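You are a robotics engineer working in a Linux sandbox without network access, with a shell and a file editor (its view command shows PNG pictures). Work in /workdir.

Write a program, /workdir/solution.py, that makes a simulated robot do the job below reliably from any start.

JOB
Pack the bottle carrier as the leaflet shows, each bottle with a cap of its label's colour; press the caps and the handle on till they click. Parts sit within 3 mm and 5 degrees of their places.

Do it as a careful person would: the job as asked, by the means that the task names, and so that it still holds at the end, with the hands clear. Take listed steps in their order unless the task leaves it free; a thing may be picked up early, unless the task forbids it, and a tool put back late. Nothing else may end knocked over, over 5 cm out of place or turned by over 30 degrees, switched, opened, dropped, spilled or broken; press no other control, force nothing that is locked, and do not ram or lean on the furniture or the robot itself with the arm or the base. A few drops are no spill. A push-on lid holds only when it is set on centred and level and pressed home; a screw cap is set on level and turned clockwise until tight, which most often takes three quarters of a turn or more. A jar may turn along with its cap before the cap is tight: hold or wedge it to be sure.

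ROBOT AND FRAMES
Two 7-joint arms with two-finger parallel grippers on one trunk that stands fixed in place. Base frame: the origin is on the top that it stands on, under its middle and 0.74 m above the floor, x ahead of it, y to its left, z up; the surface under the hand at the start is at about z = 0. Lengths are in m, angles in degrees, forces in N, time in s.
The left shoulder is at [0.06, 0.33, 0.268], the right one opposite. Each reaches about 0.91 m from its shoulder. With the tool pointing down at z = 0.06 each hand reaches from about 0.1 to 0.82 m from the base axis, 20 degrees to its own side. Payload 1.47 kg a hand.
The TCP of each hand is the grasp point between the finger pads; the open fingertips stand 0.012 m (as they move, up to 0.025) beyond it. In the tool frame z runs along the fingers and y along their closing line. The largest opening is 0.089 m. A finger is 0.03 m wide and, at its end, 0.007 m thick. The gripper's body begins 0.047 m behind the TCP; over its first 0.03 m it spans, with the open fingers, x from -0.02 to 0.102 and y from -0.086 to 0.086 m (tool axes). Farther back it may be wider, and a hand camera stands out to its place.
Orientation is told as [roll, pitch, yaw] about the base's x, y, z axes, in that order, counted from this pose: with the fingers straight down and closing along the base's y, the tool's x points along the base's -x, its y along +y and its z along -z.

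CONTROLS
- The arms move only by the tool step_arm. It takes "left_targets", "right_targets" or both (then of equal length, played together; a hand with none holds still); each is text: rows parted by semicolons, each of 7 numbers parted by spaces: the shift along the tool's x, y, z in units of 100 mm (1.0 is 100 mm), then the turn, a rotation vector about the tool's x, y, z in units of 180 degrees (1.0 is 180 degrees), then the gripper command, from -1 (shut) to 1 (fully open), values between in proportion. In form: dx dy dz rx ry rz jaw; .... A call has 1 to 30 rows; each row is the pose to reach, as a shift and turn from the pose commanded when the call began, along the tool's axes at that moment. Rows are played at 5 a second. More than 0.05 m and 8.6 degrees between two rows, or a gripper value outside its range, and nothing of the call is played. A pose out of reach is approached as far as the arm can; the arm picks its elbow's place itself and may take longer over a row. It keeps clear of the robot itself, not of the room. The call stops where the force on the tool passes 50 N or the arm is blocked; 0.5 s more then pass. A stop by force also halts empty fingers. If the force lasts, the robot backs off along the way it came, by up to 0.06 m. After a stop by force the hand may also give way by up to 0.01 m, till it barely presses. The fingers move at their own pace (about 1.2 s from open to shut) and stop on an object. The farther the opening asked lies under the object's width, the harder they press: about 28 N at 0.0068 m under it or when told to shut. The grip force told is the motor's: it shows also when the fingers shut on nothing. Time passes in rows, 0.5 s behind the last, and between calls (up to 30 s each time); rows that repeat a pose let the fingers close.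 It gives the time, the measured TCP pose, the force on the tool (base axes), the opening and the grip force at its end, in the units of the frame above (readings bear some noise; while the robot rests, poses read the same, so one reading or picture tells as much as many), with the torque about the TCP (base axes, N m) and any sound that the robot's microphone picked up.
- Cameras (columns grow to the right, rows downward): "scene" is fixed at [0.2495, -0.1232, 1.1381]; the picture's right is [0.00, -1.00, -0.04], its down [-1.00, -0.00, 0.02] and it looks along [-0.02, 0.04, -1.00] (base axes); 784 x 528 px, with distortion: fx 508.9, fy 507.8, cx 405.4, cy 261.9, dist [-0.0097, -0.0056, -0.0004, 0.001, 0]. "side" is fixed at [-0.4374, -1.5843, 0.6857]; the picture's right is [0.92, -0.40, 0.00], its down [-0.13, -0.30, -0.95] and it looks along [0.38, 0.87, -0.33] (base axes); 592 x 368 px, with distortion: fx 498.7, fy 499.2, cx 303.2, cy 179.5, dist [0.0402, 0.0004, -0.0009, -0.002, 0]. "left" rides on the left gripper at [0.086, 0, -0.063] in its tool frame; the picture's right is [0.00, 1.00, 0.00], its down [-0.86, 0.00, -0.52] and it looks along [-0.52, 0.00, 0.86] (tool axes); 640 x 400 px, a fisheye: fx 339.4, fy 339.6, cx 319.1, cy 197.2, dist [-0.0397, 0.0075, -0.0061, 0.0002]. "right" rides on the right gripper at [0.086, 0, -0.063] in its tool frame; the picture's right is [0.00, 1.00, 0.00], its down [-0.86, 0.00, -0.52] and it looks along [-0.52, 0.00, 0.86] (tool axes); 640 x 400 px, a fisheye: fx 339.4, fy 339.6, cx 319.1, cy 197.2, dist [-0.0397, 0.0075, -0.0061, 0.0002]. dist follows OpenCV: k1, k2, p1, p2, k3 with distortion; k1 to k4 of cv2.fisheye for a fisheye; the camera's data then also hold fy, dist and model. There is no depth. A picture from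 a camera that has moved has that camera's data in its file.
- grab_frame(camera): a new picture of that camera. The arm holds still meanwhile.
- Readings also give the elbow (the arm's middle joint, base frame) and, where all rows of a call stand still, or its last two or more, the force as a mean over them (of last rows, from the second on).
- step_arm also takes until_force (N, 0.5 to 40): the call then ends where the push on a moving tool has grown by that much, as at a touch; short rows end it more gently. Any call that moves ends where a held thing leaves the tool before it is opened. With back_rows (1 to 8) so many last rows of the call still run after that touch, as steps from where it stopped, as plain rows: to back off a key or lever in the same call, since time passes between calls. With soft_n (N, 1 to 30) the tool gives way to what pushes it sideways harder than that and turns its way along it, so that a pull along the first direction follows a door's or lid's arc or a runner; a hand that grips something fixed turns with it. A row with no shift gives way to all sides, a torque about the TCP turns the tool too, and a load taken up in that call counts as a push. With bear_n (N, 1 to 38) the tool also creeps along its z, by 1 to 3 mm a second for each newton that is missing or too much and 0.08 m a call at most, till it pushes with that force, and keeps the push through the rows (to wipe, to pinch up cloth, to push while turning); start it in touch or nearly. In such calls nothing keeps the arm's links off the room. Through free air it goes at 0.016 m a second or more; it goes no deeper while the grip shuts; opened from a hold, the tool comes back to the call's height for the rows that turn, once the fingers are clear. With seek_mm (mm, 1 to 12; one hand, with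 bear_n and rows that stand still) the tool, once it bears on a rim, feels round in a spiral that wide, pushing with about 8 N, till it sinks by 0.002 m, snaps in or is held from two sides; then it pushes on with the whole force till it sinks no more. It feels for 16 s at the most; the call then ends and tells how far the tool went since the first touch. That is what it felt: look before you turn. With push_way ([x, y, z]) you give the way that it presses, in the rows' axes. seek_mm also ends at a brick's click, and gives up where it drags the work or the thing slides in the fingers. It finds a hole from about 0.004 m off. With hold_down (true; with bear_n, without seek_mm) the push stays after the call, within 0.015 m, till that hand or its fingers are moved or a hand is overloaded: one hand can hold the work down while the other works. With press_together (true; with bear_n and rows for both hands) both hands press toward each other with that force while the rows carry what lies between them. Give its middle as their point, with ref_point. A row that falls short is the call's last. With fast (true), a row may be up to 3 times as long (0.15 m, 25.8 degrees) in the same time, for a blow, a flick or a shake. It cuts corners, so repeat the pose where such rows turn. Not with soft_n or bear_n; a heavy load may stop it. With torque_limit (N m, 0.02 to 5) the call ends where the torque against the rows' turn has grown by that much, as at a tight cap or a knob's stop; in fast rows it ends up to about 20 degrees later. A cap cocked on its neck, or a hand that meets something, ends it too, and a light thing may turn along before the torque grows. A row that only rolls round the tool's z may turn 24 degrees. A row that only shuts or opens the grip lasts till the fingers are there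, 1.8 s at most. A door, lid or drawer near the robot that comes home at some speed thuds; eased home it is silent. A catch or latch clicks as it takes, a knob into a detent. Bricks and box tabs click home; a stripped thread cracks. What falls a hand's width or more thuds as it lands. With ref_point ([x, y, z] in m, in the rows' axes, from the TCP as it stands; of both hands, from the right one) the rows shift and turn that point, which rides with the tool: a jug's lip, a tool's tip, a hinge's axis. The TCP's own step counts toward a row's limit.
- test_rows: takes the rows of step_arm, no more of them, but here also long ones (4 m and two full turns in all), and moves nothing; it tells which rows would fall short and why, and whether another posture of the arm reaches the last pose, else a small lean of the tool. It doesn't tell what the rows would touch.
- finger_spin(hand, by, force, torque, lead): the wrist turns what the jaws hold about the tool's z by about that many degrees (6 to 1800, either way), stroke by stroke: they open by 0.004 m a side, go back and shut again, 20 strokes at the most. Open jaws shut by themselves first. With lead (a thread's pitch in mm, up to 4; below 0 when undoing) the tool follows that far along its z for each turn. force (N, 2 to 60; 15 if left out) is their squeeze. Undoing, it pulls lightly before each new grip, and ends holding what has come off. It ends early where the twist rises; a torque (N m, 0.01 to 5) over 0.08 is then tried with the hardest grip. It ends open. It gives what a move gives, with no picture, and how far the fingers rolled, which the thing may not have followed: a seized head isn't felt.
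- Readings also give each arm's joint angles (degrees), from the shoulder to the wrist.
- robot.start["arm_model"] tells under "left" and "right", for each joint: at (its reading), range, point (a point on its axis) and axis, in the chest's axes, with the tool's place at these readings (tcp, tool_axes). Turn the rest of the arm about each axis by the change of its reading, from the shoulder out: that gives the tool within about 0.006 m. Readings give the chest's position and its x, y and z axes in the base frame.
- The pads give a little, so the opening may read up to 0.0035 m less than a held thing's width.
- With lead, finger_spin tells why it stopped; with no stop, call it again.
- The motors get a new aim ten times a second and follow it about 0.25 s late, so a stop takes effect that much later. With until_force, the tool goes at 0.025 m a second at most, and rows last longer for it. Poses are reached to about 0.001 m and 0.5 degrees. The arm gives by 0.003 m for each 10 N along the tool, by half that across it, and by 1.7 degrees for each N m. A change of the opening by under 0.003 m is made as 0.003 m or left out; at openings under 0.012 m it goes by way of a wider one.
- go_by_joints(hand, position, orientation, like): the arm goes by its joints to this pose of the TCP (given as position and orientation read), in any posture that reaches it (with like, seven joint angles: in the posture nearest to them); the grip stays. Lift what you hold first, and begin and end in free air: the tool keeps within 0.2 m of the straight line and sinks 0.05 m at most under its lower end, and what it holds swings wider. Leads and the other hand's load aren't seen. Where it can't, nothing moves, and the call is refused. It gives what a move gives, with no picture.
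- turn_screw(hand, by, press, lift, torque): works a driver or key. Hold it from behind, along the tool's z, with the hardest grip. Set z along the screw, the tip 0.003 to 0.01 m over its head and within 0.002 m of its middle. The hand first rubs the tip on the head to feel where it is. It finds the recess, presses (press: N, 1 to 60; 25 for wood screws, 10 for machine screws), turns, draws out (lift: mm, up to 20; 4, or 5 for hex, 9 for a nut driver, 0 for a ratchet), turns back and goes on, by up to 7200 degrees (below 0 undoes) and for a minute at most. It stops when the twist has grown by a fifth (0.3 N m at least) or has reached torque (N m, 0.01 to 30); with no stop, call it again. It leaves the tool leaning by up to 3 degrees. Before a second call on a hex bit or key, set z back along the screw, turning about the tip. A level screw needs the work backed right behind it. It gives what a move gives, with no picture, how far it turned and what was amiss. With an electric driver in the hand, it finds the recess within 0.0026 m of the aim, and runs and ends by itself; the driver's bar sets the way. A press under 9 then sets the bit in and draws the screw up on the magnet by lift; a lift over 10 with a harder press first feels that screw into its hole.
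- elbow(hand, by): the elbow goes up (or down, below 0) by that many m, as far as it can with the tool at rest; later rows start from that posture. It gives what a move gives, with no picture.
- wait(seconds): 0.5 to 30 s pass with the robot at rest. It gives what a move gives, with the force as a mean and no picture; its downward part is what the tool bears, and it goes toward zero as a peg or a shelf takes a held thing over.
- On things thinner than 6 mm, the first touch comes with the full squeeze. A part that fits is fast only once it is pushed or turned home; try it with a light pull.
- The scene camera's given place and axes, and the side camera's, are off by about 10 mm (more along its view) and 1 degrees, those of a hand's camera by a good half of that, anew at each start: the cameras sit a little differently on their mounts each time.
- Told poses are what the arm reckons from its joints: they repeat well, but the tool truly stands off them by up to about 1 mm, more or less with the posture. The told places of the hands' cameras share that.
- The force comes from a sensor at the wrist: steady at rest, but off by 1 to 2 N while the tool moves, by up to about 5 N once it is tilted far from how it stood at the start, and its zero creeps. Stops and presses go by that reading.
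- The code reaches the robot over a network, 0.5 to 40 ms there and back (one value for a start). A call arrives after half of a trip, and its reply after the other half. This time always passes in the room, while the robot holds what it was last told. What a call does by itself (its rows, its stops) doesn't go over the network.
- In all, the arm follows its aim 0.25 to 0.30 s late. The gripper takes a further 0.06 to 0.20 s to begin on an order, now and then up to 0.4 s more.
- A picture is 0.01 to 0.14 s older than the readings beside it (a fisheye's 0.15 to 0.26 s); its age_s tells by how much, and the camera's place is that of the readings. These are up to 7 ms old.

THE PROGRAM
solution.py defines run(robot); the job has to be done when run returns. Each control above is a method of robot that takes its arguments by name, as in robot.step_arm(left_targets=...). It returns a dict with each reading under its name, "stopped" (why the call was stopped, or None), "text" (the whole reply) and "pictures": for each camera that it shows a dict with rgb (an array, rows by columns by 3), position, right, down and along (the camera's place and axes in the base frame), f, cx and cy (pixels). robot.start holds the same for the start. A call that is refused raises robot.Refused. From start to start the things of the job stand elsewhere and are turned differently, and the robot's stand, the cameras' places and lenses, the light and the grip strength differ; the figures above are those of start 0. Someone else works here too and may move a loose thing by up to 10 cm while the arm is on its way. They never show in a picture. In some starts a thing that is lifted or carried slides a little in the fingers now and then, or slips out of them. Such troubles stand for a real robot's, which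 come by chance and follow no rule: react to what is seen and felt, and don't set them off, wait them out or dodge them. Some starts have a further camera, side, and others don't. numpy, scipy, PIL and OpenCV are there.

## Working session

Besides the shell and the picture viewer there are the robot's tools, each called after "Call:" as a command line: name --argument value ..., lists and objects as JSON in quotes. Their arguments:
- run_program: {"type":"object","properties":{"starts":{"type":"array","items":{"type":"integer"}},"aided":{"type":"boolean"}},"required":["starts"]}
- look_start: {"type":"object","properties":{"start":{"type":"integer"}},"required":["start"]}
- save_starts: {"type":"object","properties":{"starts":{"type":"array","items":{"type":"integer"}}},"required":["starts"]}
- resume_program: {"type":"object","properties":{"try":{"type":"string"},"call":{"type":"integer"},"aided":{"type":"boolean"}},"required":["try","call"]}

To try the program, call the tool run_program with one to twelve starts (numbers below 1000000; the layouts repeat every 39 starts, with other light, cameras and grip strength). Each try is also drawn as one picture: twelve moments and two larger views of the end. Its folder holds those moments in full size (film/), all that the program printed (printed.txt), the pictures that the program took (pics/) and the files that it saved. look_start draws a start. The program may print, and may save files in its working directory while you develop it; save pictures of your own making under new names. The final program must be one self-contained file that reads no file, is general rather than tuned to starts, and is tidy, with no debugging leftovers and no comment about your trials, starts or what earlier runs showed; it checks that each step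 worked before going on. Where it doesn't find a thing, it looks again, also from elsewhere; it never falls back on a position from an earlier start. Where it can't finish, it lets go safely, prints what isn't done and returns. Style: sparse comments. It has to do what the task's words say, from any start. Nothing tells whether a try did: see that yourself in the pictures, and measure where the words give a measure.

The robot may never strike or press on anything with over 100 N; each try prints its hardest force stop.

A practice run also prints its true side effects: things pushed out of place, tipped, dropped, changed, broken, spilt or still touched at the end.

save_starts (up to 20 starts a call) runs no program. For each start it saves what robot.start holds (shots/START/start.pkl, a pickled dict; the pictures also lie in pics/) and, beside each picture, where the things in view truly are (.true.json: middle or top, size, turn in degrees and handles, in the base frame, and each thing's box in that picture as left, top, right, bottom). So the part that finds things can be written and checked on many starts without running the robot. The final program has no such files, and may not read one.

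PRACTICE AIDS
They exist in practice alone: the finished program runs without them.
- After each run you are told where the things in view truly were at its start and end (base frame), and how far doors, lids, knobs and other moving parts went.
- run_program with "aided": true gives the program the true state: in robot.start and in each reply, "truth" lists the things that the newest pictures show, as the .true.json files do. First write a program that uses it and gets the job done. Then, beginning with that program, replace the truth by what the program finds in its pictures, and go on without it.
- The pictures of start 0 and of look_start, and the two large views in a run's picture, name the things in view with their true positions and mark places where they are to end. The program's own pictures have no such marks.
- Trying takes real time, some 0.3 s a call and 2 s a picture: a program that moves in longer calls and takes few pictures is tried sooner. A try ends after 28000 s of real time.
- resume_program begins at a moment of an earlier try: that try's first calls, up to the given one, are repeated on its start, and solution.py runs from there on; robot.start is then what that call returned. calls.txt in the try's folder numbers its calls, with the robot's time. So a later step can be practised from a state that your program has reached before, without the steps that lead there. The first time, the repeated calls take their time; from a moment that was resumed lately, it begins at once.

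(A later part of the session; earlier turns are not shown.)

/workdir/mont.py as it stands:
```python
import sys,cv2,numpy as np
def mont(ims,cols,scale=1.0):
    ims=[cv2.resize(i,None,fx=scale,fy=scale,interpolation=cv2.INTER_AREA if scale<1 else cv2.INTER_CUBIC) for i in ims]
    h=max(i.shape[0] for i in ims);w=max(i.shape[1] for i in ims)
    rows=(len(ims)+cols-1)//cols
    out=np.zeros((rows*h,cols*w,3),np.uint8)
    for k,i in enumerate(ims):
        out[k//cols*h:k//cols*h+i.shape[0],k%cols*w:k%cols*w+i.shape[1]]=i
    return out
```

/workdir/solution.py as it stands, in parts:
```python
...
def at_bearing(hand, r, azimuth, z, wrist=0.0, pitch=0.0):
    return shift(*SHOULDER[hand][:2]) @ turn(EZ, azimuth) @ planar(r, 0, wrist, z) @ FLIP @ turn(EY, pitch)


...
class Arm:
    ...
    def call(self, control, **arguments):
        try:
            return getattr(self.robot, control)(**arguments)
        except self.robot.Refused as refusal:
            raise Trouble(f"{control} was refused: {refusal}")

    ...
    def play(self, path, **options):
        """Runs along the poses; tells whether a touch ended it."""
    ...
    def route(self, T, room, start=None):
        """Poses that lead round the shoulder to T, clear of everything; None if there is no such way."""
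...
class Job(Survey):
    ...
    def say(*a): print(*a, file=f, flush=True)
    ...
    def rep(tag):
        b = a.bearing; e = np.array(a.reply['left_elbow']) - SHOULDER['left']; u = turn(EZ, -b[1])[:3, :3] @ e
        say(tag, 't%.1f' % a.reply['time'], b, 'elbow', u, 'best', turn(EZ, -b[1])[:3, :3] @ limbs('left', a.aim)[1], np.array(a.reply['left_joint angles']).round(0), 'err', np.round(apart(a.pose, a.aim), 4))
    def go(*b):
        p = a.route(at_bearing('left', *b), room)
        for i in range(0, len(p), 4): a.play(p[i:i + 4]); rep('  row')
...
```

```bash
cd /workdir && cat src/d_fit.py src/e_find.py; tail -50 solution.py; cat dev.py
```

```text
# ---------------------------------------------------------------- fitting outlines to pictures

CHANNEL = {"wood": (1, -1, 0), "red": (0.5, -0.5, 0), "blue": (0, -0.8, 0.8), "green": (-0.8, 1.6, -0.8),
           "paper": (0.5, -0.5, 0.5), "black": (-0.3, -0.3, -0.3)}
SLOPE = np.array([[1, 2, 3, 2, 0, -2, -3, -2, -1]], np.float32) / 16


def in_the_way(shot, others, X):
    """Which points of the camera's frame are hidden behind the hand or other things."""
    far = np.linalg.norm(X, axis=-1)
    rays, hidden = X / far[..., None], np.zeros(far.shape, bool)
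    for other in others:
        hidden |= other.depth(shot, rays) < far - 0.002
    return hidden


def outline_of(shot, thing, others):
    """The visible outline in the camera's frame: points, tangents, normals and their skins."""
    C = thing.seen_from(shot)
    eye = inv(C)[:3, 3]
    step = 3.0 * max(min(p.distance(eye) for p in thing.parts), 0.03) / shot.f[0]
    found, skins, marks = [], [], []
    for part in thing.parts:
        if part.skin not in CHANNEL:
            continue
        P, T, N = part.outline(eye, step)
        keep, mark = np.ones(len(P), bool), isinstance(part, Ring)
        beside = unit(P - eye + N * np.linalg.norm(P - eye, axis=1, keepdims=True) * 2.5 / shot.f[0])
        for other in thing.parts:
            keep &= other.depth(eye, beside) > (np.linalg.norm(P - eye, axis=1) - 0.002 if mark else 9)
        found.append(np.stack([apply(C, P), T @ C[:3, :3].T, N @ C[:3, :3].T])[:, keep])
        skins += [part.skin] * keep.sum()
        marks += [mark] * keep.sum()
    X, T, N = np.concatenate(found, 1)
    keep = shot.inside(shot.pixel(X), 5) & (X[:, 2] > 0.01)
    others = [o for o in others if o is not thing] + thing.contents
    for side in (-2.5, 2.5):
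        beside = X + N * side * X[:, 2:] / shot.f[0]
        keep[keep] = ~in_the_way(shot, others, beside[keep])
    alike = [o for o in others if o.parts[0].skin and o.parts[0].skin == thing.parts[0].skin]
    rim = keep & ~np.array(marks, bool)
    keep[rim] = ~in_the_way(shot, alike, 99 * beside[rim])
    return X[keep], T[keep], N[keep], np.array(skins, str)[keep]


def edges_of(shot, thing, others, reach):
    """For each outline point: its place, its normal in the picture, and the edge found along that."""
    X, T, N, skins = outline_of(shot, thing, others)
    uv = shot.pixel(X)
    along = unit(shot.pixel(X + 1e-4 * T) - uv)
    out = along[:, ::-1] * (1, -1)
    out *= np.sign(((shot.pixel(X + 1e-4 * N) - uv) * out).sum(1))[:, None]
    k = np.arange(-reach - 3, reach + 3.1, 0.5)
    line = uv[:, None] + k[:, None] * out[:, None]
    colour = sum(sample(shot.image, line + a * along[:, None]) for a in (-1, 0, 1)) / 3
    drop = np.zeros(line.shape[:2], np.float32)
    for skin in set(skins):
        rows = skins == skin
        slope = cv2.filter2D(colour[rows] @ np.float32(CHANNEL[skin]), -1, SLOPE)
        like = sample(shot.looks[skin], line[rows])
        drop[rows] = slope * (0.3 + 0.7 * np.roll(like, 4, 1)) * (1 - 0.7 * np.roll(like, -5, 1))
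    i, j = np.arange(len(X)), (drop[:, 6:-6] * (1 - 0.4 * (k[6:-6] / reach) ** 2)).argmax(1) + 6
    a, b, c = drop[i, j - 1], drop[i, j], drop[i, j + 1]
    offset = k[j] + 0.25 * np.clip((a - c) / np.minimum(a - 2 * b + c, -1e-6), -2, 2)
    light = np.where(skins == "black", 1, np.clip(colour[i, j - 4].max(-1), 0.4, 1))
    return X, out, uv + offset[:, None] * out, ramp(b / light, 0.025, 0.09)


def fit(views, free, reaches=(8, 4, 2.5)):
    """Adjusts the free guesses till outlines lie on edges. A view is (shot, thing, what may hide it).

    Returns for each view the share of the outline that lies on an edge, and the outline's length in points."""
    at = {id(g): slice(6 * i, 6 * i + 6) for i, g in enumerate(free)}
    for reach in reaches:
        found = []
        for shot, thing, others in views:
            X, out, edge, trust = edges_of(shot, thing, others, reach)
            found.append((apply(inv(thing.seen_from(shot)), X), out, edge, trust))
        for scale in np.array([0.6, 0.4, 0.25, 0.2]) * reach:
            H, slope, shares = np.zeros((6 * len(free),) * 2), np.zeros(6 * len(free)), []
            for g in free:
                H[at[id(g)], at[id(g)]] = g.info
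                slope[at[id(g)]] = g.info @ to_vec(inv(g.prior) @ g.T)
            for (shot, thing, _), (P, out, edge, trust) in zip(views, found):
                C = thing.seen_from(shot)
                X = apply(C, P)
                uv = shot.pixel(X)
                miss = ((uv - edge) * out).sum(1)
                pull = np.stack([((shot.pixel(X + 1e-5 * e) - uv) * out).sum(1) for e in np.eye(3)], 1) / 1e-5
                pull = np.c_[pull, np.cross(X, pull)]
                links = [(thing.place, twist(C)), (shot.mount, -np.eye(6))]
                if not thing.hand:
                    links.append((shot.error, -twist(inv(shot.lens @ shot.mount.T))))
                J = np.zeros((len(X), len(slope)))
                for g, link in links:
                    if id(g) in at:
                        J[:, at[id(g)]] = pull @ link
                weight = trust / (1 + (miss / scale) ** 2) ** 2 / max(1.0, scale) ** 2
                H += J.T @ (J * weight[:, None])
                slope += J.T @ (miss * weight)
                shares.append(((trust * (np.abs(miss) < 1.2)).sum() / max(len(X), 1), len(X)))
            move = np.linalg.solve(H, -slope)
            for g in free:
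                g.T = g.T @ from_vec(move[at[id(g)]])
    spread = np.linalg.inv(H)
    for g in free:
        g.cover = spread[at[id(g)], at[id(g)]]
    return shares


def fingers_in(shot):
    return Thing("fingers", parts=finger_shape(shot.gap), hand=shot.hand)


# ---------------------------------------------------------------- finding things

LEAN = turn(EX, 60)
SEARCH = {  # kind: grid in m, turn that brings it back to itself, step of turn, height of its colour
    "leaflet": (0.025, 360, 10, 0.0), "carrier": (0.014, 180, 12, 0.04), "rack": (0.01, 360, 12, 0.04),
    "handle": (0.008, 180, 6, 0.012), "bottle": (0.005, 0, 0, 0.068), "cap": (0.005, 0, 0, 0.017)}
AGAINST = {"wood": {"table": 1}, "green": {"table": 0.4}, "red": {"table": 1}, "blue": {"table": 1},
           "paper": {"table": 1, "wood": 1}, "ink": {"table": 1, "paper": 0.5}, "black": {"table": 1}}


def evidence_of(shot, skin):
    return shot.looks[skin] - sum(k * shot.looks[other] for other, k in AGAINST[skin].items())


def agreement(shot, thing, poses):
    """For each pose, how well the picture has the thing's colours there: from -1 to 1."""
    C, scores = (inv(shot.camera) @ poses).astype(np.float32), []
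    for skin, (P, N) in thing.samples.items():
        evidence, parts = evidence_of(shot, skin), []
        for chunk in np.array_split(C, 1 + len(C) * len(P) // 300000):
            back = chunk[:, :3, :3].transpose(0, 2, 1)
            X = P @ back + chunk[:, None, :3, 3]
            weight = np.maximum(-((N @ back) * unit(X)).sum(-1), 0)
            uv = shot.pixel(X)
            value = sample(evidence, uv) * (shot.inside(uv) & (X[..., 2] > 0))
            parts.append((weight * value).sum(1) / (weight.sum(1) + 1e-12))
        scores.append(np.concatenate(parts))
    return np.mean(scores, 0)


def sight_of(shot, thing, others):
    """The share of a thing that should be in plain view; of that, how much shows bare table and how much its colours."""
    C, rows, match = thing.seen_from(shot), [], []
    for skin, (P, N) in thing.samples.items():
        X = apply(C, P)
        area, uv = np.maximum(-(N @ C[:3, :3].T * unit(X)).sum(1), 0), shot.pixel(X)
        seen = shot.inside(uv) & (X[:, 2] > 0) & (area > 0)
        seen[seen] = ~in_the_way(shot, [o for o in others if o is not thing], X[seen])
        bare = seen.copy()
        bare[seen] = ~in_the_way(shot, thing.contents, X[seen])
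        rows.append((area.sum(), area[seen].sum(), area[bare].sum(), area[bare] @ sample(shot.looks["table"], uv[bare])))
        if bare.any():
            match.append(area[bare] @ sample(evidence_of(shot, skin), uv[bare]) / area[bare].sum())
    whole, seen, bare, table = np.sum(rows, 0) + 1e-12
    return seen / whole, table / bare, np.mean(match) if match else 0.0


def on_table(spots, rest):
    """Poses for rows of x, y and yaw."""
    T = np.tile(np.eye(4), (len(spots), 1, 1))
    c, s = np.cos(np.radians(spots[:, 2])), np.sin(np.radians(spots[:, 2]))
    T[:, 0, 0], T[:, 0, 1], T[:, 1, 0], T[:, 1, 1], T[:, :2, 3] = c, -s, s, c, spots[:, :2]
    return T @ rest


def best_spots(shot, thing, seeds, rest, count):
    """The poses near the seeds that suit the picture best, each with its agreement."""
    grid, period, step, _ = SEARCH[thing.kind]
    cells = np.unique(np.round(seeds[:, :2] / grid), axis=0) * grid
    if not len(cells):
        return []
    yaws = np.arange(0, period, step) if period else np.zeros(1)
    spots = np.c_[np.repeat(cells, len(yaws), 0), np.tile(yaws, len(cells))]
    score, picked = agreement(shot, thing, on_table(spots, rest)), []
    while len(picked) < count and score.max() > 0.15:
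        picked.append(spots[score.argmax()])
        turned = np.abs((spots[:, 2] - picked[-1][2] + period / 2) % max(period, 1) - period / 2)
        score[(np.linalg.norm(spots[:, :2] - picked[-1][:2], axis=1) < 4 * grid) & (turned <= 3 * step)] = -1
    if not picked:
        return []
    spots, around = np.array(picked), np.array(list(itertools.product((0, -1, 1), repeat=3)))
    for size in (0.6, 0.4, 0.3, 0.15):
        trial = spots[:, None] + around * (grid, grid, step) * size
        score = agreement(shot, thing, on_table(trial.reshape(-1, 3), rest)).reshape(len(spots), -1)
        spots = trial[np.arange(len(spots)), score.argmax(1)]
    return sorted(zip(score.max(1), on_table(spots, rest)), key=lambda found: -found[0])


def table_in(shot):
    """A test for whether spots lie on the part of the table that the picture shows."""
    top = cv2.morphologyEx((shot.looks["table"] > 0.7).astype(np.uint8), cv2.MORPH_OPEN, np.ones((7, 7)))
    v, u = np.nonzero(top[::4, ::4])
    P = shot.on_plane(4.0 * np.c_[u, v], 0.0)[:, :2]
    P = P[np.hypot(*P.T) < 1.3]
    if len(P) < 20:
        return lambda Q: np.zeros(len(Q), bool)
    hull = cv2.convexHull(np.float32(P))[:, 0]
    out = unit(np.roll(hull, -1, 0) - hull)[:, ::-1] * (1, -1)
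    return lambda Q: (Q[:, :2] @ out.T < (hull * out).sum(1)).all(1) & (np.hypot(Q[:, 0], Q[:, 1]) < 1.1)


def resting(thing, side=0.01, degrees=5.0, up=0.0, lean=0.0):
    """Lets a fit move a thing over the table, and no more than is given off it."""
    thing.place.expect((side, side, up, lean, lean, degrees), pose(R=thing.T[:3, :3].T))
    return thing.place


def settle(shot, thing, others):
    """Fits a thing that rests on the table and tells whether the picture bears it out."""
    size = shot.f[0] * SEARCH[thing.kind][0] / np.linalg.norm(thing.seen_from(shot)[:3, 3])
    reaches = (int(np.clip(size, 5, 14)), 4, 2)
    share, length = fit([(shot, thing, others)], [resting(thing)], reaches)[0]
    seen, _, match = sight_of(shot, thing, others)
    thing.merit = share * match
    return share > 0.4 and length > 12 and seen > (0.3 if length > 90 and not thing.colour else 0.6) and thing.merit > 0.25


def overlaps(thing, others):
    P = apply(thing.T, thing.cloud[::3])
    return any(clearance(o.parts, o.T, P) < -0.004 for o in others if not o.hand)


def clearance(parts, T, cloud):
    """How far these solids, at the pose T, stay from the points."""
    P = apply(inv(T), cloud)
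    lo, hi = np.min([p.mid - p.half for p in parts], 0), np.max([p.mid + p.half for p in parts], 0)
    P = P[((P > lo - 0.03) & (P < hi + 0.03)).all(1)]
    return min(p.distance(P).min() for p in parts) if len(P) else 0.03


def find(shot, model, others, where, most=1):
    """Things like the model in a picture. where tells which spots of the table count; others are known things."""
    grid, _, _, height = SEARCH[model.kind]
    v, u = np.nonzero(shot.looks["table" if model.kind == "leaflet" else model.colour or "wood"][::2, ::2] > 0.6)
    uv = 2.0 * np.c_[u, v]
    seeds = shot.on_plane(uv[shot.inside(uv)], height)
    seeds = seeds[np.unique(np.round(seeds[:, :2] / grid * 2), axis=0, return_index=True)[1]]
    seeds = seeds[where(seeds)]
    seeds = seeds[~in_the_way(shot, others, 9 * apply(inv(shot.camera), seeds))]
    if model.kind == "bottle":
        seeds = (seeds[:, None] + 0.014 * np.r_[circle(6), [0 * EZ]]).reshape(-1, 3)
    found = []
    for score, T in best_spots(shot, model, seeds, LEAN if model.kind == "leaflet" else np.eye(4), 3 + 2 * most):
        if score < 0.25 or len(found) == most:
            break
        thing = model.at(T)
        if not overlaps(thing, others + found) and settle(shot, thing, others + found):
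            found.append(thing)
    return found
        if kind in HALF:
            self.note("height", self.press(arm, apply(step.T, (0.012, 0, HEIGHT[kind])), 8), arm)
        elif kind != "bottle" and arm.snaps == snaps:
            self.note("height", self.press(arm, apply(step.T, (0, 0, HEIGHT[kind])), 38), arm)

    def work(self):
        self.prepare()
        for step in steps_for(self.order or COLOURS)[len(self.world.packed):]:
            for attempt in range(5):
                try:
                    self.pack(step, attempt)
                    break
                except Trouble as trouble:
                    print(f"{step}: {trouble}")
                    for arm in self.arms.values():
                        arm.back_out()
            else:
                return
        for arm in self.arms.values():
            self.park(arm)


def run(robot):
    Job(robot).work()

np.set_printoptions(suppress=True, precision=2, linewidth=220)
def run(robot):
    f = open('log.txt', 'w')
    def say(*a): print(*a, file=f, flush=True)
    say({k: np.array(v).round(3).tolist() for k, v in robot.start['arm_model']['left'].items()})
    say({k: np.array(v).round(3).tolist() for k, v in robot.start['arm_model']['right'].items() if k in ('at', 'range')})
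    j = Job(robot); a = j.arms['left']; room = j.world.room('left')
    j.park(j.arms['right'])
    def rep(tag):
        b = a.bearing; e = np.array(a.reply['left_elbow']) - SHOULDER['left']; u = turn(EZ, -b[1])[:3, :3] @ e
        say(tag, 't%.1f' % a.reply['time'], b, 'elbow', u, 'best', turn(EZ, -b[1])[:3, :3] @ limbs('left', a.aim)[1], np.array(a.reply['left_joint angles']).round(0), 'err', np.round(apart(a.pose, a.aim), 4))
    def go(*b):
        p = a.route(at_bearing('left', *b), room)
        for i in range(0, len(p), 4): a.play(p[i:i + 4]); rep('  row')
    def up(): a.reply = a.call('elbow', hand='left', by=0.3); rep('up')
    rep('start'); go(0.45, 0, 0.36, 0, 0); up(); go(0.45, 0, 0.36, 120, 0); up(); go(0.45, 0, 0.36, 0, 0); up(); go(0.45, -50, 0.36, 0, 0); up(); go(0.35, -50, 0.36, -70, 30); up()
    def gj(*b):
        T = at_bearing('left', *b); q = np.array(a.reply['left_joint angles']); c = a.bearing
        like = q.copy(); like[0] += q[2] + (b[1] - c[1]) * np.sign(robot.start['arm_model']['left']['axis'][0][2]); like[2] = like[4] = 0; like[6] = a.wrist_sense * b[3]
        try:
            a.reply = a.call('go_by_joints', hand='left', position=T[:3, 3].tolist(), orientation=Rotation.from_matrix(T[:3, :3] @ DOWN).as_euler('xyz', degrees=True).tolist(), like=like.tolist())
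            a.aim = T; rep('gj'); say('     ', like.round(0), a.reply['text'][:100].replace('\n', ' '))
        except Trouble as t: say(t)
    gj(0.45, 0, 0.36, 0, 0); gj(0.45, 0, 0.36, 120, 0); gj(0.6, -30, 0.3, -120, 0); gj(0.35, -50, 0.36, -70, 30); gj(0.35, -40, 0.36, -60, 30); gj(0.2, -40, 0.36, 60, -20)
    a.line(shift(z=0.02) @ a.aim); rep('line')
import glob,pickle,sys,time
exec(''.join(open(f).read() for f in sorted(glob.glob('/workdir/src/[a-y]_*.py'))))
from mont import mont
def load(run,h,mount=None):
    L=pickle.load(open(glob.glob(f'/workdir/runs/{run}*/log.pkl')[0],'rb'));out=[];last=None;cmd=None
    mount=mount or Guess(np.eye(4),(0.006,)*3+(0.6,)*3)
    for n,k,r in L:
        if n=='grab_frame':
            if h in r['pictures']:
                s=Shot(r['pictures'][h],mount,h if h in HANDS else None,read_pose(last,h) if h in HANDS else None,last.get(h+'_finger_gap',0));s.rgb=r['pictures'][h]['rgb'].astype(np.float32);s.read=last;s.cmd=cmd;out.append(s)
        else:
            last=r
            if 'cmd' in r: cmd=pose(*r['cmd'])
    return out
def bgr(s,sc=1,gamma=0.75):
    im=(255*(s.rgb[...,::-1]/255)**gamma).astype(np.uint8)
    return cv2.resize(im,None,fx=sc,fy=sc,interpolation=cv2.INTER_CUBIC) if sc!=1 else im.copy()
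def dots(im,uv,sc,col):
    for u in uv:
        if np.all(abs(u)<5000): cv2.circle(im,tuple(np.round(((u+0.5)*sc-0.5)*16).astype(int)),12,col,-1,cv2.LINE_AA,4)
np.set_printoptions(suppress=True,precision=2,linewidth=200)
def rect(s,O,A,B,ar,br,res=0.00025,step=0.01,gamma=0.7):
    a=np.arange(ar[0],ar[1],res);b=np.arange(br[1],br[0],-res)
    P=np.array(O)+a[None,:,None]*np.array(A)+b[:,None,None]*np.array(B)
    uv=s.project(P).astype(np.float32)
    im=cv2.remap(bgr(s,1,gamma),uv[...,0],uv[...,1],cv2.INTER_CUBIC)
    if not step: return im
    ov=im.copy()
    for v in np.arange(np.ceil(ar[0]/step),ar[1]/step)*step:
        x=int(round((v-ar[0])/res));cv2.line(ov,(x,0),(x,im.shape[0]),(255,255,0),1);cv2.putText(im,'%d'%round(v*1e3),(x+1,10),0,0.35,(0,255,255))
    for v in np.arange(np.ceil(br[0]/step),br[1]/step)*step:
        y=int(round((br[1]-v)/res));cv2.line(ov,(0,y),(im.shape[1],y),(255,255,0),1);cv2.putText(im,'%d'%round(v*1e3),(0,y-1),0,0.35,(0,255,255))
    return cv2.addWeighted(im,0.75,ov,0.25,0)

import json
def start_shot(k,cam):
    st=pickle.load(open(f'/workdir/shots/{k}/start.pkl','rb'));hand=cam if cam in HANDS else None
    s=Shot(st['pictures'][cam],Guess(np.eye(4),(0.004,)*3+(0.5,)*3 if hand else (0.01,0.01,0.015,1,1,1)),hand,read_pose(st,cam) if hand else None,st.get(cam+'_finger_gap',0))
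    s.rgb=st['pictures'][cam]['rgb'].astype(np.float32);s.st=st
    s.truth={}
    for c in st['pictures']:
        for t in json.load(open(f'/workdir/shots/{k}/pics/000_{c}.true.json'))['things']: s.truth[(t['name'],*t['centre'])]=t
    s.truth=list(s.truth.values())
    return s
def classes(s):
    col=dict(table=(70,70,70),red=(0,0,255),blue=(255,80,0),green=(0,255,0),wood=(0,170,230),paper=(255,255,255))
    return np.clip(sum(s.looks[k][...,None]*np.array(c) for k,c in col.items()),0,255).astype(np.uint8)
def overlay(s,views,sc=1.5,reach=2.5,im=None):
    im=bgr(s,sc) if im is None else im
    for sh,th,ot in views:
        if sh is not s: continue
        X,out,e,tr=edges_of(s,th,ot,reach)
        dots(im,s.pixel(X),sc,(0,0,255));dots(im,e[tr>0.5],sc,(255,255,0))
    return im
def pv(T): v=to_vec(T);return np.r_[v[:3]*1e3,np.degrees(v[3:])].round(2)
def sd(g): v=np.sqrt(np.diag(g.cover));return np.r_[v[:3]*1e3,np.degrees(v[3:])].round(2)

def saved(run,n):
    d=pickle.load(open(rundir(run)+f'/s{n:03d}.pkl','rb'))
    rgb=cv2.imdecode(d['png'],1)[...,::-1]
    s=Shot({**d['pic'],'rgb':rgb},Guess(d['mount'],(0.001,)*3+(0.1,)*3),d['hand'],d['tool'],d['gap']);s.rgb=rgb.astype(np.float32)
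    w=World();w.slots=d['slots'];w.due=d['due'];w.things=[w.model(k,c).at(T) for k,c,T in d['things']];w.packed+=[Thing(k,c,T) for k,c,T in d["packed"]]
    load=d['load'] and Thing(*d['load'],hand=d['hand'])
    return s,w,load
def show(run,ns,name='v/a.png',sc=1.0,cols=2,draw=True):
    ims=[]
    for n in ns:
        s,w,load=saved(run,n);al=w.around(s,load);im=bgr(s,sc)
        if draw:
            for t in al:
                try: X=outline_of(s,t,al)[0];dots(im,s.pixel(X),sc,(255,255,0) if not t.hand else (255,0,255))
                except Exception as e: pass
        cv2.putText(im,str(n),(5,20),0,0.7,(255,255,255),2);ims.append(im)
    while len(ims)%cols: ims.append(0*ims[0])
    cv2.imwrite(name,np.vstack([np.hstack(ims[i:i+cols]) for i in range(0,len(ims),cols)]))
def rundir(run):
    a=str(run).split('.'); return glob.glob(f'/workdir/runs/{int(a[0]):03d}_'+(f'start{a[1]}' if len(a)>1 else '*'))[0]
```

```bash
cd /workdir && python - <<'E'
s=open('solution.py').read()
s=s.replace("say({k: np.array(v).round(3).tolist() for k, v in robot.start['arm_model']['left'].items()})","say(robot.start['arm_model']['left'])")
s=s.replace("say({k: np.array(v).round(3).tolist() for k, v in robot.start['arm_model']['right'].items() if k in ('at', 'range')})","say(robot.start['arm_model']['right'])")
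open('solution.py','w').write(s)
E
python -m py_compile solution.py && echo ok
```

```text
ok
```

Call:
run_program --starts '[2]'

```text
start 2: the program ran to its end; ended at 53 s after 34 calls; force stops 0; side effects: none; picture: runs/024_start2/film.png
truly, at the start (base frame, m): wooden bottle carrier middle [0.229, -0.234, 0.089], turned 179.0 degrees; long divider middle [0.406, -0.417, 0.038], turned -116.0 degrees; short divider middle [0.335, -0.382, 0.038], turned -116.0 degrees; short divider middle [0.371, -0.4, 0.038], turned -116.0 degrees; oil bottle middle [0.102, 0.12, 0.063], turned 87.0 degrees; oil bottle middle [0.295, 0.03, 0.063], turned -43.0 degrees; vinegar bottle middle [0.284, 0.15, 0.063], turned -50.0 degrees; vinegar bottle middle [0.056, -0.088, 0.063], turned 115.0 degrees; must bottle middle [0.377, -0.168, 0.063], turned -58.0 degrees; must bottle middle [0.487, 0.029, 0.063], turned 46.0 degrees; green bottle cap middle [0.203, -0.374, 0.014], turned -151.0 degrees; green bottle cap middle [0.322, -0.548, 0.014], turned 81.0 degrees; red bottle cap middle [0.128, -0.608, 0.014], turned 119.0 degrees; red bottle cap middle [0.296, -0.494, 0.014], turned -100.0 degrees; blue bottle cap middle [0.251, -0.347, 0.014], turned -101.0 degrees; blue bottle cap middle [0.392, -0.611, 0.014], turned -178.0 degrees
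truly, at the end (base frame, m): wooden bottle carrier middle [0.229, -0.234, 0.089], turned 179.0 degrees; long divider middle [0.406, -0.417, 0.038], turned -116.0 degrees; short divider middle [0.335, -0.382, 0.038], turned -116.0 degrees; short divider middle [0.371, -0.4, 0.038], turned -116.0 degrees; oil bottle middle [0.102, 0.12, 0.063], turned 87.0 degrees; oil bottle middle [0.295, 0.03, 0.063], turned -43.0 degrees; vinegar bottle middle [0.284, 0.15, 0.063], turned -50.0 degrees; vinegar bottle middle [0.056, -0.088, 0.063], turned 115.0 degrees; must bottle middle [0.377, -0.168, 0.063], turned -58.0 degrees; must bottle middle [0.487, 0.029, 0.063], turned 46.0 degrees; green bottle cap middle [0.203, -0.374, 0.014], turned -151.0 degrees; green bottle cap middle [0.322, -0.548, 0.014], turned 81.0 degrees; red bottle cap middle [0.128, -0.608, 0.014], turned 119.0 degrees; red bottle cap middle [0.296, -0.494, 0.014], turned -100.0 degrees; blue bottle cap middle [0.251, -0.347, 0.014], turned -101.0 degrees; blue bottle cap middle [0.392, -0.611, 0.014], turned -178.0 degrees
```

```bash
cd /workdir && cat runs/024_start2/log.txt | cut -c1-1500; cat runs/024_start2/calls.txt | tail -8 | cut -c1-200
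```

```text
{'at': [25.19, 9.06, 15.83, 86.44, -2.43, 84.92, -138.93], 'range': [[-175.0, 175.0], [-116.0, 118.0], [-175.0, 175.0], [-3.0, 181.0], [-175.0, 175.0], [-95.0, 178.0], [-175.0, 175.0]], 'point': [[0.06, 0.33, 0.0], [0.06, 0.33, 0.0], [0.1017, 0.3104, 0.2894], [0.1408, 0.2762, 0.2814], [0.4054, 0.0501, 0.3278], [0.4054, 0.0501, 0.3278], [0.4626, 0.0002, 0.2307]], 'axis': [[0.0, 0.0, -1.0], [0.4256, 0.9049, 0.0], [-0.1424, 0.067, -0.9875], [0.6533, 0.7559, -0.0429], [-0.751, 0.6541, 0.0898], [0.6567, 0.7541, -0.0008], [0.0015, -0.0003, 1.0]], 'slides': [False, False, False, False, False, False, False], 'tcp': [0.4624, 0.0003, 0.0809], 'tool_axes': [[-1.0, -0.0003, 0.0015], [-0.0003, 1.0, 0.0003], [-0.0015, 0.0003, -1.0]]}
{'at': [-83.64, -15.02, -4.41, 112.45, -1.15, 82.55, 92.23], 'range': [[-175.0, 175.0], [-116.0, 118.0], [-175.0, 175.0], [-3.0, 181.0], [-175.0, 175.0], [-95.0, 178.0], [-175.0, 175.0]], 'point': [[0.06, -0.33, 0.0], [0.06, -0.33, 0.0], [0.0516, -0.2545, 0.283], [0.0532, -0.3052, 0.2966], [0.0653, -0.6547, 0.3289], [0.0653, -0.6547, 0.3289], [0.0683, -0.7306, 0.2319]], 'axis': [[0.0, 0.0, 1.0], [0.9938, 0.1108, 0.0], [-0.0287, 0.2576, 0.9658], [0.9991, 0.0366, 0.0199], [0.0389, -0.9908, -0.13], [0.9992, 0.0392, 0.0], [0.0, 0.0003, -1.0]], 'slides': [False, False, False, False, False, False, False], 'tcp': [0.0683, -0.7305, 0.0821], 'tool_axes': [[-1.0, -0.0003, 0.0], [-0.0003, 1.0, 0.0003], [0.0, 0.0003, -1.0]]}
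start t0.0 [   0.52  -39.34    0.35 -140.66    0.1 ] elbow [0.1  0.01 0.28] best [0.1  0.   0.28] [  25.    9.   16.   86.   -2.   85. -139.] err [0. 0.]
  row t4.9 [   0.51  -33.04    0.35 -118.16    0.08] elbow [0.08 0.01 0.28] best [0.09 0.   0.29] [  22.    6.   12.   89.   -1.   84. -117.] err [0.   0.08]
  row t6.4 [  0.5  -26.75   0.35 -95.65   0.07] elbow [0.07 0.   0.29] best [0.07 0.   0.29] [ 19.   4.   8.  92.  -1.  84. -95.] err [0.   0.07]
  row t7.7 [  0.49 -20.46   0.35 -73.14   0.05] elbow [0.06 0.   0.29] best [0.06 0.   0.29] [ 16.   2.   4.  94.  -0.  84. -73.] err [0.   0.23]
  row t9.1 [  0.48 -14.16   0.36 -50.64   0.04] elbow [0.05 0.   0.29] best [0.05 0.   0.29] [ 13.  -0.   1.  96.   0.  84. -50.] err [0.  0.2]
  row t10.4 [  0.46  -7.87   0.36 -28.13   0.02] elbow [0.04 0.   0.3 ] best [0.04 0.   0.3 ] [ 10.  -3.  -2.  99.  -0.  84. -28.] err [0.   0.16]
  row t11.7 [ 0.45 -1.57  0.36 -5.63  0.  ] elbow [0.03 0.   0.3 ] best [0.03 0.   0.3 ] [  6.  -5.  -4. 101.  -0.  84.  -5.] err [0.   0.22]
  row t12.5 [0.45 0.   0.36 0.   0.  ] elbow [0.03 0.   0.3 ] best [0.03 0.   0.3 ] [  5.  -5.  -5. 101.  -0.  84.   0.] err [0.   0.14]
up t13.3 [0.45 0.   0.36 0.   0.  ] elbow [0.03 0.   0.3 ] best [0.03 0.   0.3 ] [  5.  -5.  -5. 101.  -0.  84.   0.] err [0.   0.14]
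  row t14.7 [ 0.45  0.    0.36 30.    0.  ] elbow [0.02 0.   0.3 ] best [0.03 0.   0.3 ] [  4.  -5.  -3. 101.  -0.  84.  30.] err [0.   0.24]
  row t16.0 [ 0.45  0.    0.36 60.    0.  ] elbow [0.02 0.   0.3 ] best [0.03 0.   0.3 ] [  2.  -5.  -2. 101.  -0.  84.  60.] err [0.   0.24]
  row t17.3 [ 0.45  0.    0.36 90.    0.  ] elbow [0.03 0.   0.3 ] best [0.03 0.   0.3 ] [  1.  -5.  -1. 101.  -0.  84.  90.] err [0.   0.33]
  row t18.7 [  0.45   0.     0.36 120.     0.  ] elbow [0.03 0.   0.3 ] best [0.03 0.   0.3 ] [ -0.  -5.   0. 101.  -0.  84. 120.] err [0.   0.24]
up t19.5 [  0.45   0.     0.36 120.     0.  ] elbow [0.03 0.   0.3 ] best [0.03 0.   0.3 ] [  0.  -5.   0. 101.  -0.  84. 120.] err [0.   0.22]
  row t20.9 [ 0.45  0.    0.36 90.    0.  ] elbow [0.03 0.   0.3 ] best [0.03 0.   0.3 ] [  1.  -5.  -1. 101.  -0.  84.  90.] err [0.   0.17]
  row t22.2 [ 0.45  0.    0.36 60.    0.  ] elbow [0.03 0.   0.3 ] best [0.03 0.   0.3 ] [  2.  -5.  -2. 101.  -0.  84.  60.] err [0.   0.14]
  row t23.5 [ 0.45  0.    0.36 30.    0.  ] elbow [0.03 0.   0.3 ] best [0.03 0.   0.3 ] [  3.  -5.  -3. 101.  -0.  84.  30.] err [0.   0.17]
  row t24.9 [0.45 0.   0.36 0.   0.  ] elbow [0.03 0.   0.3 ] best [0.03 0.   0.3 ] [  4.  -5.  -4. 101.  -0.  84.   0.] err [0.   0.22]
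up t25.7 [0.45 0.   0.36 0.   0.  ] elbow [0.03 0.   0.3 ] best [0.03 0.   0.3 ] [  4.  -5.  -4. 101.  -0.  84.   0.] err [0.  0.1]
  row t27.1 [  0.45 -20.     0.36   0.     0.  ] elbow [ 0.03 -0.    0.3 ] best [0.03 0.   0.3 ] [ 13.  -5.   6. 101.   0.  84.  -0.] err [0.  0.3]
  row t28.4 [  0.45 -40.     0.36   0.     0.  ] elbow [ 0.03 -0.01  0.3 ] best [0.03 0.   0.3 ] [ 23.  -6.  16. 101.   1.  84.  -1.] err [0.  0.3]
  row t29.4 [  0.45 -50.     0.36   0.     0.  ] elbow [ 0.03 -0.01  0.3 ] best [0.03 0.   0.3 ] [ 27.  -6.  22. 101.   2.  84.  -1.] err [0.   0.37]
up t30.2 [  0.45 -50.     0.36   0.     0.  ] elbow [ 0.03 -0.01  0.3 ] best [0.03 0.   0.3 ] [ 27.  -6.  21. 101.   2.  84.  -1.] err [0.   0.32]
  row t31.5 [  0.41 -50.     0.36 -25.45  10.91] elbow [-0.05 -0.03  0.29] best [-0.05 -0.    0.29] [ 30. -21.  14. 118.  11.  73. -35.] err [0.   0.24]
  row t32.9 [  0.38 -50.     0.36 -50.91  21.82] elbow [-0.1  -0.02  0.28] best [-0.1  -0.02  0.28] [ 38. -29.   0. 127.  20.  72. -66.] err [0.   0.26]
  row t34.0 [  0.35 -50.     0.36 -70.    30.  ] elbow [-0.1  -0.    0.28] best [-0.09 -0.03  0.28] [ 43. -30. -10. 128.  26.  80. -90.] err [0.   0.14]
up t34.9 [  0.35 -50.     0.36 -70.    30.  ] elbow [-0.1  -0.    0.28] best [-0.09 -0.03  0.28] [ 43. -30. -10. 128.  26.  80. -89.] err [0.   0.14]
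gj t37.3 [0.45 0.   0.36 0.   0.  ] elbow [0.03 0.   0.3 ] best [0.03 0.   0.3 ] [ -0.  -5.   0. 101.   0.  84.  -0.] err [0.   0.14]
      [-17. -30.   0. 128.   0.  80.   0.] time: 37.3 left_position: [0.5106, 0.3304, 0.3599] left_orientation: [0.0, -0.1, 179.9] left_wrist_f
gj t40.4 [  0.45   0.     0.36 120.     0.  ] elbow [ 0.03 -0.    0.3 ] best [0.03 0.   0.3 ] [ -5.  -5.   4. 101.   0.  84. 120.] err [0.   0.14]
      [ -0.  -5.   0. 101.   0.  84. 120.] time: 40.4 left_position: [0.5101, 0.3296, 0.3597] left_orientation: [-0.1, 0.0, -59.9] left_wrist_f
gj t45.8 [   0.6  -30.     0.3 -120.     0. ] elbow [0.18 0.01 0.24] best [ 0.18 -0.    0.24] [  27.   26.    4.   70.   -2.   84. -119.] err [0.   0.17]
      [  30.   -5.    0.  101.    0.   84. -120.] time: 45.8 left_position: [0.5795, 0.0302, 0.3005] left_orientation: [0.1, 0.1, 30.1] left_wrist_for
gj t47.6 [  0.35 -50.     0.36 -70.    30.  ] elbow [-0.08 -0.06  0.28] best [-0.09 -0.03  0.28] [ 17. -30.  10. 127.  35.  86. -98.] err [0.   0.17]
      [ 51.  26.   0.  70.   0.  84. -70.] time: 47.6 left_position: [0.2848, 0.0619, 0.3605] left_orientation: [-0.1, 30.0, 60.1] left_wrist_f
gj t48.8 [  0.35 -40.     0.36 -60.    30.  ] elbow [-0.13  0.01  0.27] best [-0.11 -0.04  0.27] [ 39. -35. -13. 132.  22.  73. -77.] err [0.  0.1]
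      [ 17. -30.   0. 127.   0.  86. -60.] time: 48.8 left_position: [0.3282, 0.1054, 0.3599] left_orientation: [-0.1, 30.0, 79.9] left_wrist_f
gj t52.3 [  0.2  -40.     0.36  60.   -20.  ] elbow [-0.17  0.07  0.24] best [-0.15 -0.05  0.25] [ 56. -47. -20. 131.   4. 104.  64.] err [0.  0.2]
      [ 26. -35.   0. 132.   0.  73.  60.] time: 52.3 left_position: [0.213, 0.2015, 0.3605] left_orientation: [0.0, -20.0, -160.2] left_wrist_
line t53.0 [  0.2  -40.     0.38  60.   -20.  ] elbow [-0.16  0.06  0.24] best [-0.15 -0.04  0.25] [ 56. -46. -19. 127.   4. 106.  64.] err [0.   0.22]
27 34.9 s elbow
28 37.3 s go_by_joints
29 40.4 s go_by_joints
30 45.8 s go_by_joints
31 47.6 s go_by_joints
32 48.8 s go_by_joints
33 52.3 s go_by_joints
34 53.0 s step_arm
```

```bash
cd /workdir && grep -h "elbow" runs/022_start*/log.txt | head -30; echo; cat runs/022_start10/log.txt | cut -c1-260 | head -20; echo; cat runs/022_start17/log.txt | cut -c1-260 | head -30; cat t30.py
```

```text
from dev import *
from multiprocessing import Pool
LAY=pickle.load(open('lay.pkl','rb'))
def one(k):
    L=[T for kind,c,T in LAY[k] if kind=='leaflet']; out=''
    if L:
        W=L[0]@inv(LEAN)@shift(y=0.22)
        out+='%2d n=%4.0f dl=%.2f dr=%.2f '%(k,yaw_of(W)+90,-apply(inv(W),SHOULDER['left'])[1],-apply(inv(W),SHOULDER['right'])[1])
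    else: out+='%2d none '%k
    for cam in ('left','right','scene'):
        s=start_shot(k,cam)
        if s.hand: s.mount=Guess(np.eye(4),(0.004,0.004,0.009,0.5,0.5,0.5)); seat_camera(s)
        f=find(s,Thing('leaflet'),[fingers_in(s)] if s.hand else [],table_in(s))
        out+=' | '+(('%s %.2f seen%.2f err%4.0f'%(cam[0],f[0].merit,sight_of(s,f[0],[])[0],1e3*apart(f[0].T,L[0])[0] if L else -1)) if f else ' '*23)
    return out
if __name__=='__main__':
    for r in Pool(2).map(one,range(39)): print(r)grep: runs/022_start*/log.txt: No such file or directory
cat: runs/022_start10/log.txt: No such file or directory
cat: runs/022_start17/log.txt: No such file or directory
```

```bash
cd /workdir && ls runs | tail -20; grep -h "elbow" runs/022_start*/printed.txt runs/021_start*/printed.txt | head -30; echo; cat runs/022_start10/printed.txt | cut -c1-260 | head -20; echo; cat runs/022_start17/printed.txt | cut -c1-260 | head -30
```

```text
021_start0
021_start1
021_start2
021_start3
021_start4
021_start5
022_start10
022_start11
022_start12
022_start14
022_start15
022_start16
022_start17
022_start18
022_start6
022_start7
022_start8
022_start9
023_start2
024_start2
[13 t23 p5]    elbow right 0.020791128799851455 [-0.001, -0.3301, 0.5588]
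[12 t17 p5]    elbow left 0.021991128799851323 [-0.001, 0.3311, 0.5589]
[34 t47 p9]    elbow left 0.0404984136064126 [-0.0771, 0.3569, 0.531]
[44 t63 p11]    elbow right 0.03748642610373559 [-0.1241, -0.2989, 0.5]
[24 t39 p8]    elbow left 0.01291091588100568 [-0.11, 0.2991, 0.51]
[29 t45 p9]    elbow left 0.034466494993226016 [-0.131, 0.331, 0.4961]
[33 t54 p10]    elbow left 0.016091128799851306 [0.003, 0.3291, 0.5601]
[40 t43 p12]    elbow right 0.016002470231185506 [-0.0381, -0.3701, 0.546]
[45 t58 p11]    elbow right 0.0493127309302549 [-0.02, -0.3139, 0.554]
[78 t103 p18]    elbow right 0.08575675593952159 [-0.0541, -0.3891, 0.5369]
[14 t25 p5]    elbow right 0.020991128799851433 [0.0021, -0.3289, 0.5601]
[28 t35 p8]    elbow left 0.02853618643301581 [-0.0258, 0.3302, 0.553]
[14 t26 p5]    elbow right 0.01919112879985152 [0.005, -0.328, 0.5611]
[30 t41 p8]    elbow left 0.03500649608431983 [-0.0269, 0.415, 0.54]
[38 t50 p9]    elbow left 0.13896566382248915 [0.0038, 0.4181, 0.5471]
[64 t88 p15]    elbow right 0.019899757397905615 [-0.06, -0.3411, 0.54]
[77 t110 p17]    elbow right 0.18277038500907739 [-0.0081, -0.3889, 0.5521]
[41 t60 p10]    elbow right 0.03293481043263047 [-0.0481, -0.329, 0.5452]
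[45 t60 p11]    elbow right 0.10393682136631788 [-0.1382, -0.4129, 0.474]
[58 t76 p14]    elbow right 0.02026432570370723 [-0.032, -0.521, 0.4769]
[33 t42 p8]    elbow left 0.038658738653737146 [0.188, 0.206, 0.5059]
[44 t62 p10]    elbow right 0.05508908211023422 [-0.172, -0.3532, 0.454]
[57 t79 p13]    elbow right 0.024108050994832264 [-0.1159, -0.4859, 0.45]
[272 t405 p39]    elbow right 0.02215115065521811 [0.0082, -0.506, 0.503]
[360 t545 p53]    elbow right 0.012660903389991207 [-0.1231, -0.487, 0.443]
[401 t611 p59]    elbow right 0.06145092173948902 [-0.028, -0.2142, 0.528]
[414 t631 p61]    elbow right 0.011328694833783737 [-0.1828, -0.3511, 0.438]
[526 t806 p77]    elbow right 0.016740169477342304 [-0.1659, -0.391, 0.4521]
[68 t112 p17]    elbow left 0.148508926864439 [-0.0239, 0.3121, 0.5529]
[306 t460 p43]    elbow left 0.05825298455215405 [-0.0108, 0.1591, 0.5009]

[4 t2 p2] see left +lea(555,231) +car(577,-57) +rac(741,99) +rbot(531,-207) +bbot(433,81) +bbot(454,152) +gcap(846,211) +gcap(415,2) +rcap(701,5) +bcap(731,-151)
[8 t8 p4] see right +gbot(334,-204) +rcap(794,-167) +bcap(722,-56)
[9 t8 p5] see None +gbot(284,175) +rbot(150,-8) +han(129,133)
[13 t23 p5]    elbow right 0.020791128799851455 [-0.001, -0.3301, 0.5588]
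[18 t29 p7] see left ~gbot(267,175)16
[22 t33 p8] see left ~rbot(127,-8)23
[30 t41 p10] calibrate left [-2.4  -1.27 -1.68 -0.17 -0.15 -0.27] [575.31 -56.66   0.     0.     0.   105.14]
Traceback (most recent call last):
  File "solution.py", line 1722, in run
    try: _run(robot)
         ~~~~^^^^^^^
  File "solution.py", line 1637, in run
    Job(robot).work()
    ~~~~~~~~~~~~~~~^^
  File "solution.py", line 1620, in work
    self.prepare()
    ~~~~~~~~~~~~^^
  File "solution.py", line 1710, in prepare
    if STATE is None: return _prepare(self)
                             ~~~~~~~~^^^^^^

[4 t2 p2] see left +lea(476,-106) +car(365,-405) +rac(603,-368) +gbot(174,-339) +rbot(467,-182) +bbot(322,-65) +gcap(215,-105) +bcap(416,-254) +bcap(346,-292) +han(291,-221)
[8 t8 p4] see right +gcap(738,-568) +rcap(477,-504) +rcap(388,-588)
[9 t8 p5] see None +gbot(190,-77) +rbot(81,-203) +bbot(4,-110)
[15 t16 p7] see left ~gcap(731,-563)9 ~rbot(91,-217)18 ~bbot(14,-123)16
[27 t27 p10] calibrate left [ 4.61  1.08 -0.22  0.4  -0.02  0.25] [ 362.6  -405.91    0.      0.      0.     41.15]
[40 t43 p12]    elbow right 0.016002470231185506 [-0.0381, -0.3701, 0.546]
Traceback (most recent call last):
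  File "solution.py", line 1722, in run
    try: _run(robot)
         ~~~~^^^^^^^
  File "solution.py", line 1637, in run
    Job(robot).work()
    ~~~~~~~~~~~~~~~^^
  File "solution.py", line 1620, in work
    self.prepare()
    ~~~~~~~~~~~~^^
  File "solution.py", line 1710, in prepare
    if STATE is None: return _prepare(self)
                             ~~~~~~~~^^^^^^
  File "solution.py", line 1667, in g
    r = f(*a, **k); m = show(r, *a)
  File "solution.py", line 1267, in prepare
    self.calibrate(arm)
    ~~~~~~~~~~~~~~^^^^^
  File "solution.py", line 1667, in g
    r = f(*a, **k); m = show(r, *a)
  File "solution.py", line 1227, in calibrate
    shot = self.view(apply(carrier.T, (0, 0, 0.05)), height, [arm.hand], wrist)
  File "solution.py", line 1217, in view
    arm.travel(T, rooms[arm.hand])
```

```bash
cd /workdir && python - <<'E'
s=open('solution.py').read()
i=s.index("    def go(*b):")
s=s[:i]+'''    def go(n, *b):
        p = a.route(at_bearing('left', *b), room)
        for i in range(0, len(p), n): a.play(p[i:i + n]); rep('  row%d' % n)
    def up(): a.reply = a.call('elbow', hand='left', by=0.3); rep('up')
    go(4, 0.5, -40, 0.35, -140, 0); up()
    for n in (30, 8):
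        for b in ((0.4, 70, 0.36, 0, 0), (0.3, -40, 0.3, 110, 20), (0.55, -60, 0.3, -100, 0), (0.25, 0, 0.3, -30, 35), (0.5, -40, 0.35, -140, 0)):
            go(n, *b); up()
'''
s=s.replace("    say(robot.start['arm_model']['left'])\n","").replace("    say(robot.start['arm_model']['right'])\n","")
open('solution.py','w').write(s)
E
python -m py_compile solution.py && echo ok
```

```text
ok
```

Call:
run_program --starts '[2]'

```text
start 2: the program ran to its end; ended at 80 s after 38 calls; force stops 0; side effects: none; picture: runs/025_start2/film.png
truly, at the start (base frame, m): wooden bottle carrier middle [0.229, -0.234, 0.089], turned 179.0 degrees; long divider middle [0.406, -0.417, 0.038], turned -116.0 degrees; short divider middle [0.335, -0.382, 0.038], turned -116.0 degrees; short divider middle [0.371, -0.4, 0.038], turned -116.0 degrees; oil bottle middle [0.102, 0.12, 0.063], turned 87.0 degrees; oil bottle middle [0.295, 0.03, 0.063], turned -43.0 degrees; vinegar bottle middle [0.284, 0.15, 0.063], turned -50.0 degrees; vinegar bottle middle [0.056, -0.088, 0.063], turned 115.0 degrees; must bottle middle [0.377, -0.168, 0.063], turned -58.0 degrees; must bottle middle [0.487, 0.029, 0.063], turned 46.0 degrees; green bottle cap middle [0.203, -0.374, 0.014], turned -151.0 degrees; green bottle cap middle [0.322, -0.548, 0.014], turned 81.0 degrees; red bottle cap middle [0.128, -0.608, 0.014], turned 119.0 degrees; red bottle cap middle [0.296, -0.494, 0.014], turned -100.0 degrees; blue bottle cap middle [0.251, -0.347, 0.014], turned -101.0 degrees; blue bottle cap middle [0.392, -0.611, 0.014], turned -178.0 degrees
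truly, at the end (base frame, m): wooden bottle carrier middle [0.229, -0.234, 0.089], turned 179.0 degrees; long divider middle [0.406, -0.417, 0.038], turned -116.0 degrees; short divider middle [0.335, -0.382, 0.038], turned -116.0 degrees; short divider middle [0.371, -0.4, 0.038], turned -116.0 degrees; oil bottle middle [0.102, 0.12, 0.063], turned 87.0 degrees; oil bottle middle [0.295, 0.03, 0.063], turned -43.0 degrees; vinegar bottle middle [0.284, 0.15, 0.063], turned -50.0 degrees; vinegar bottle middle [0.056, -0.088, 0.063], turned 115.0 degrees; must bottle middle [0.377, -0.168, 0.063], turned -58.0 degrees; must bottle middle [0.487, 0.029, 0.063], turned 46.0 degrees; green bottle cap middle [0.203, -0.374, 0.014], turned -151.0 degrees; green bottle cap middle [0.322, -0.548, 0.014], turned 81.0 degrees; red bottle cap middle [0.128, -0.608, 0.014], turned 119.0 degrees; red bottle cap middle [0.296, -0.494, 0.014], turned -100.0 degrees; blue bottle cap middle [0.251, -0.347, 0.014], turned -101.0 degrees; blue bottle cap middle [0.392, -0.611, 0.014], turned -178.0 degrees
```

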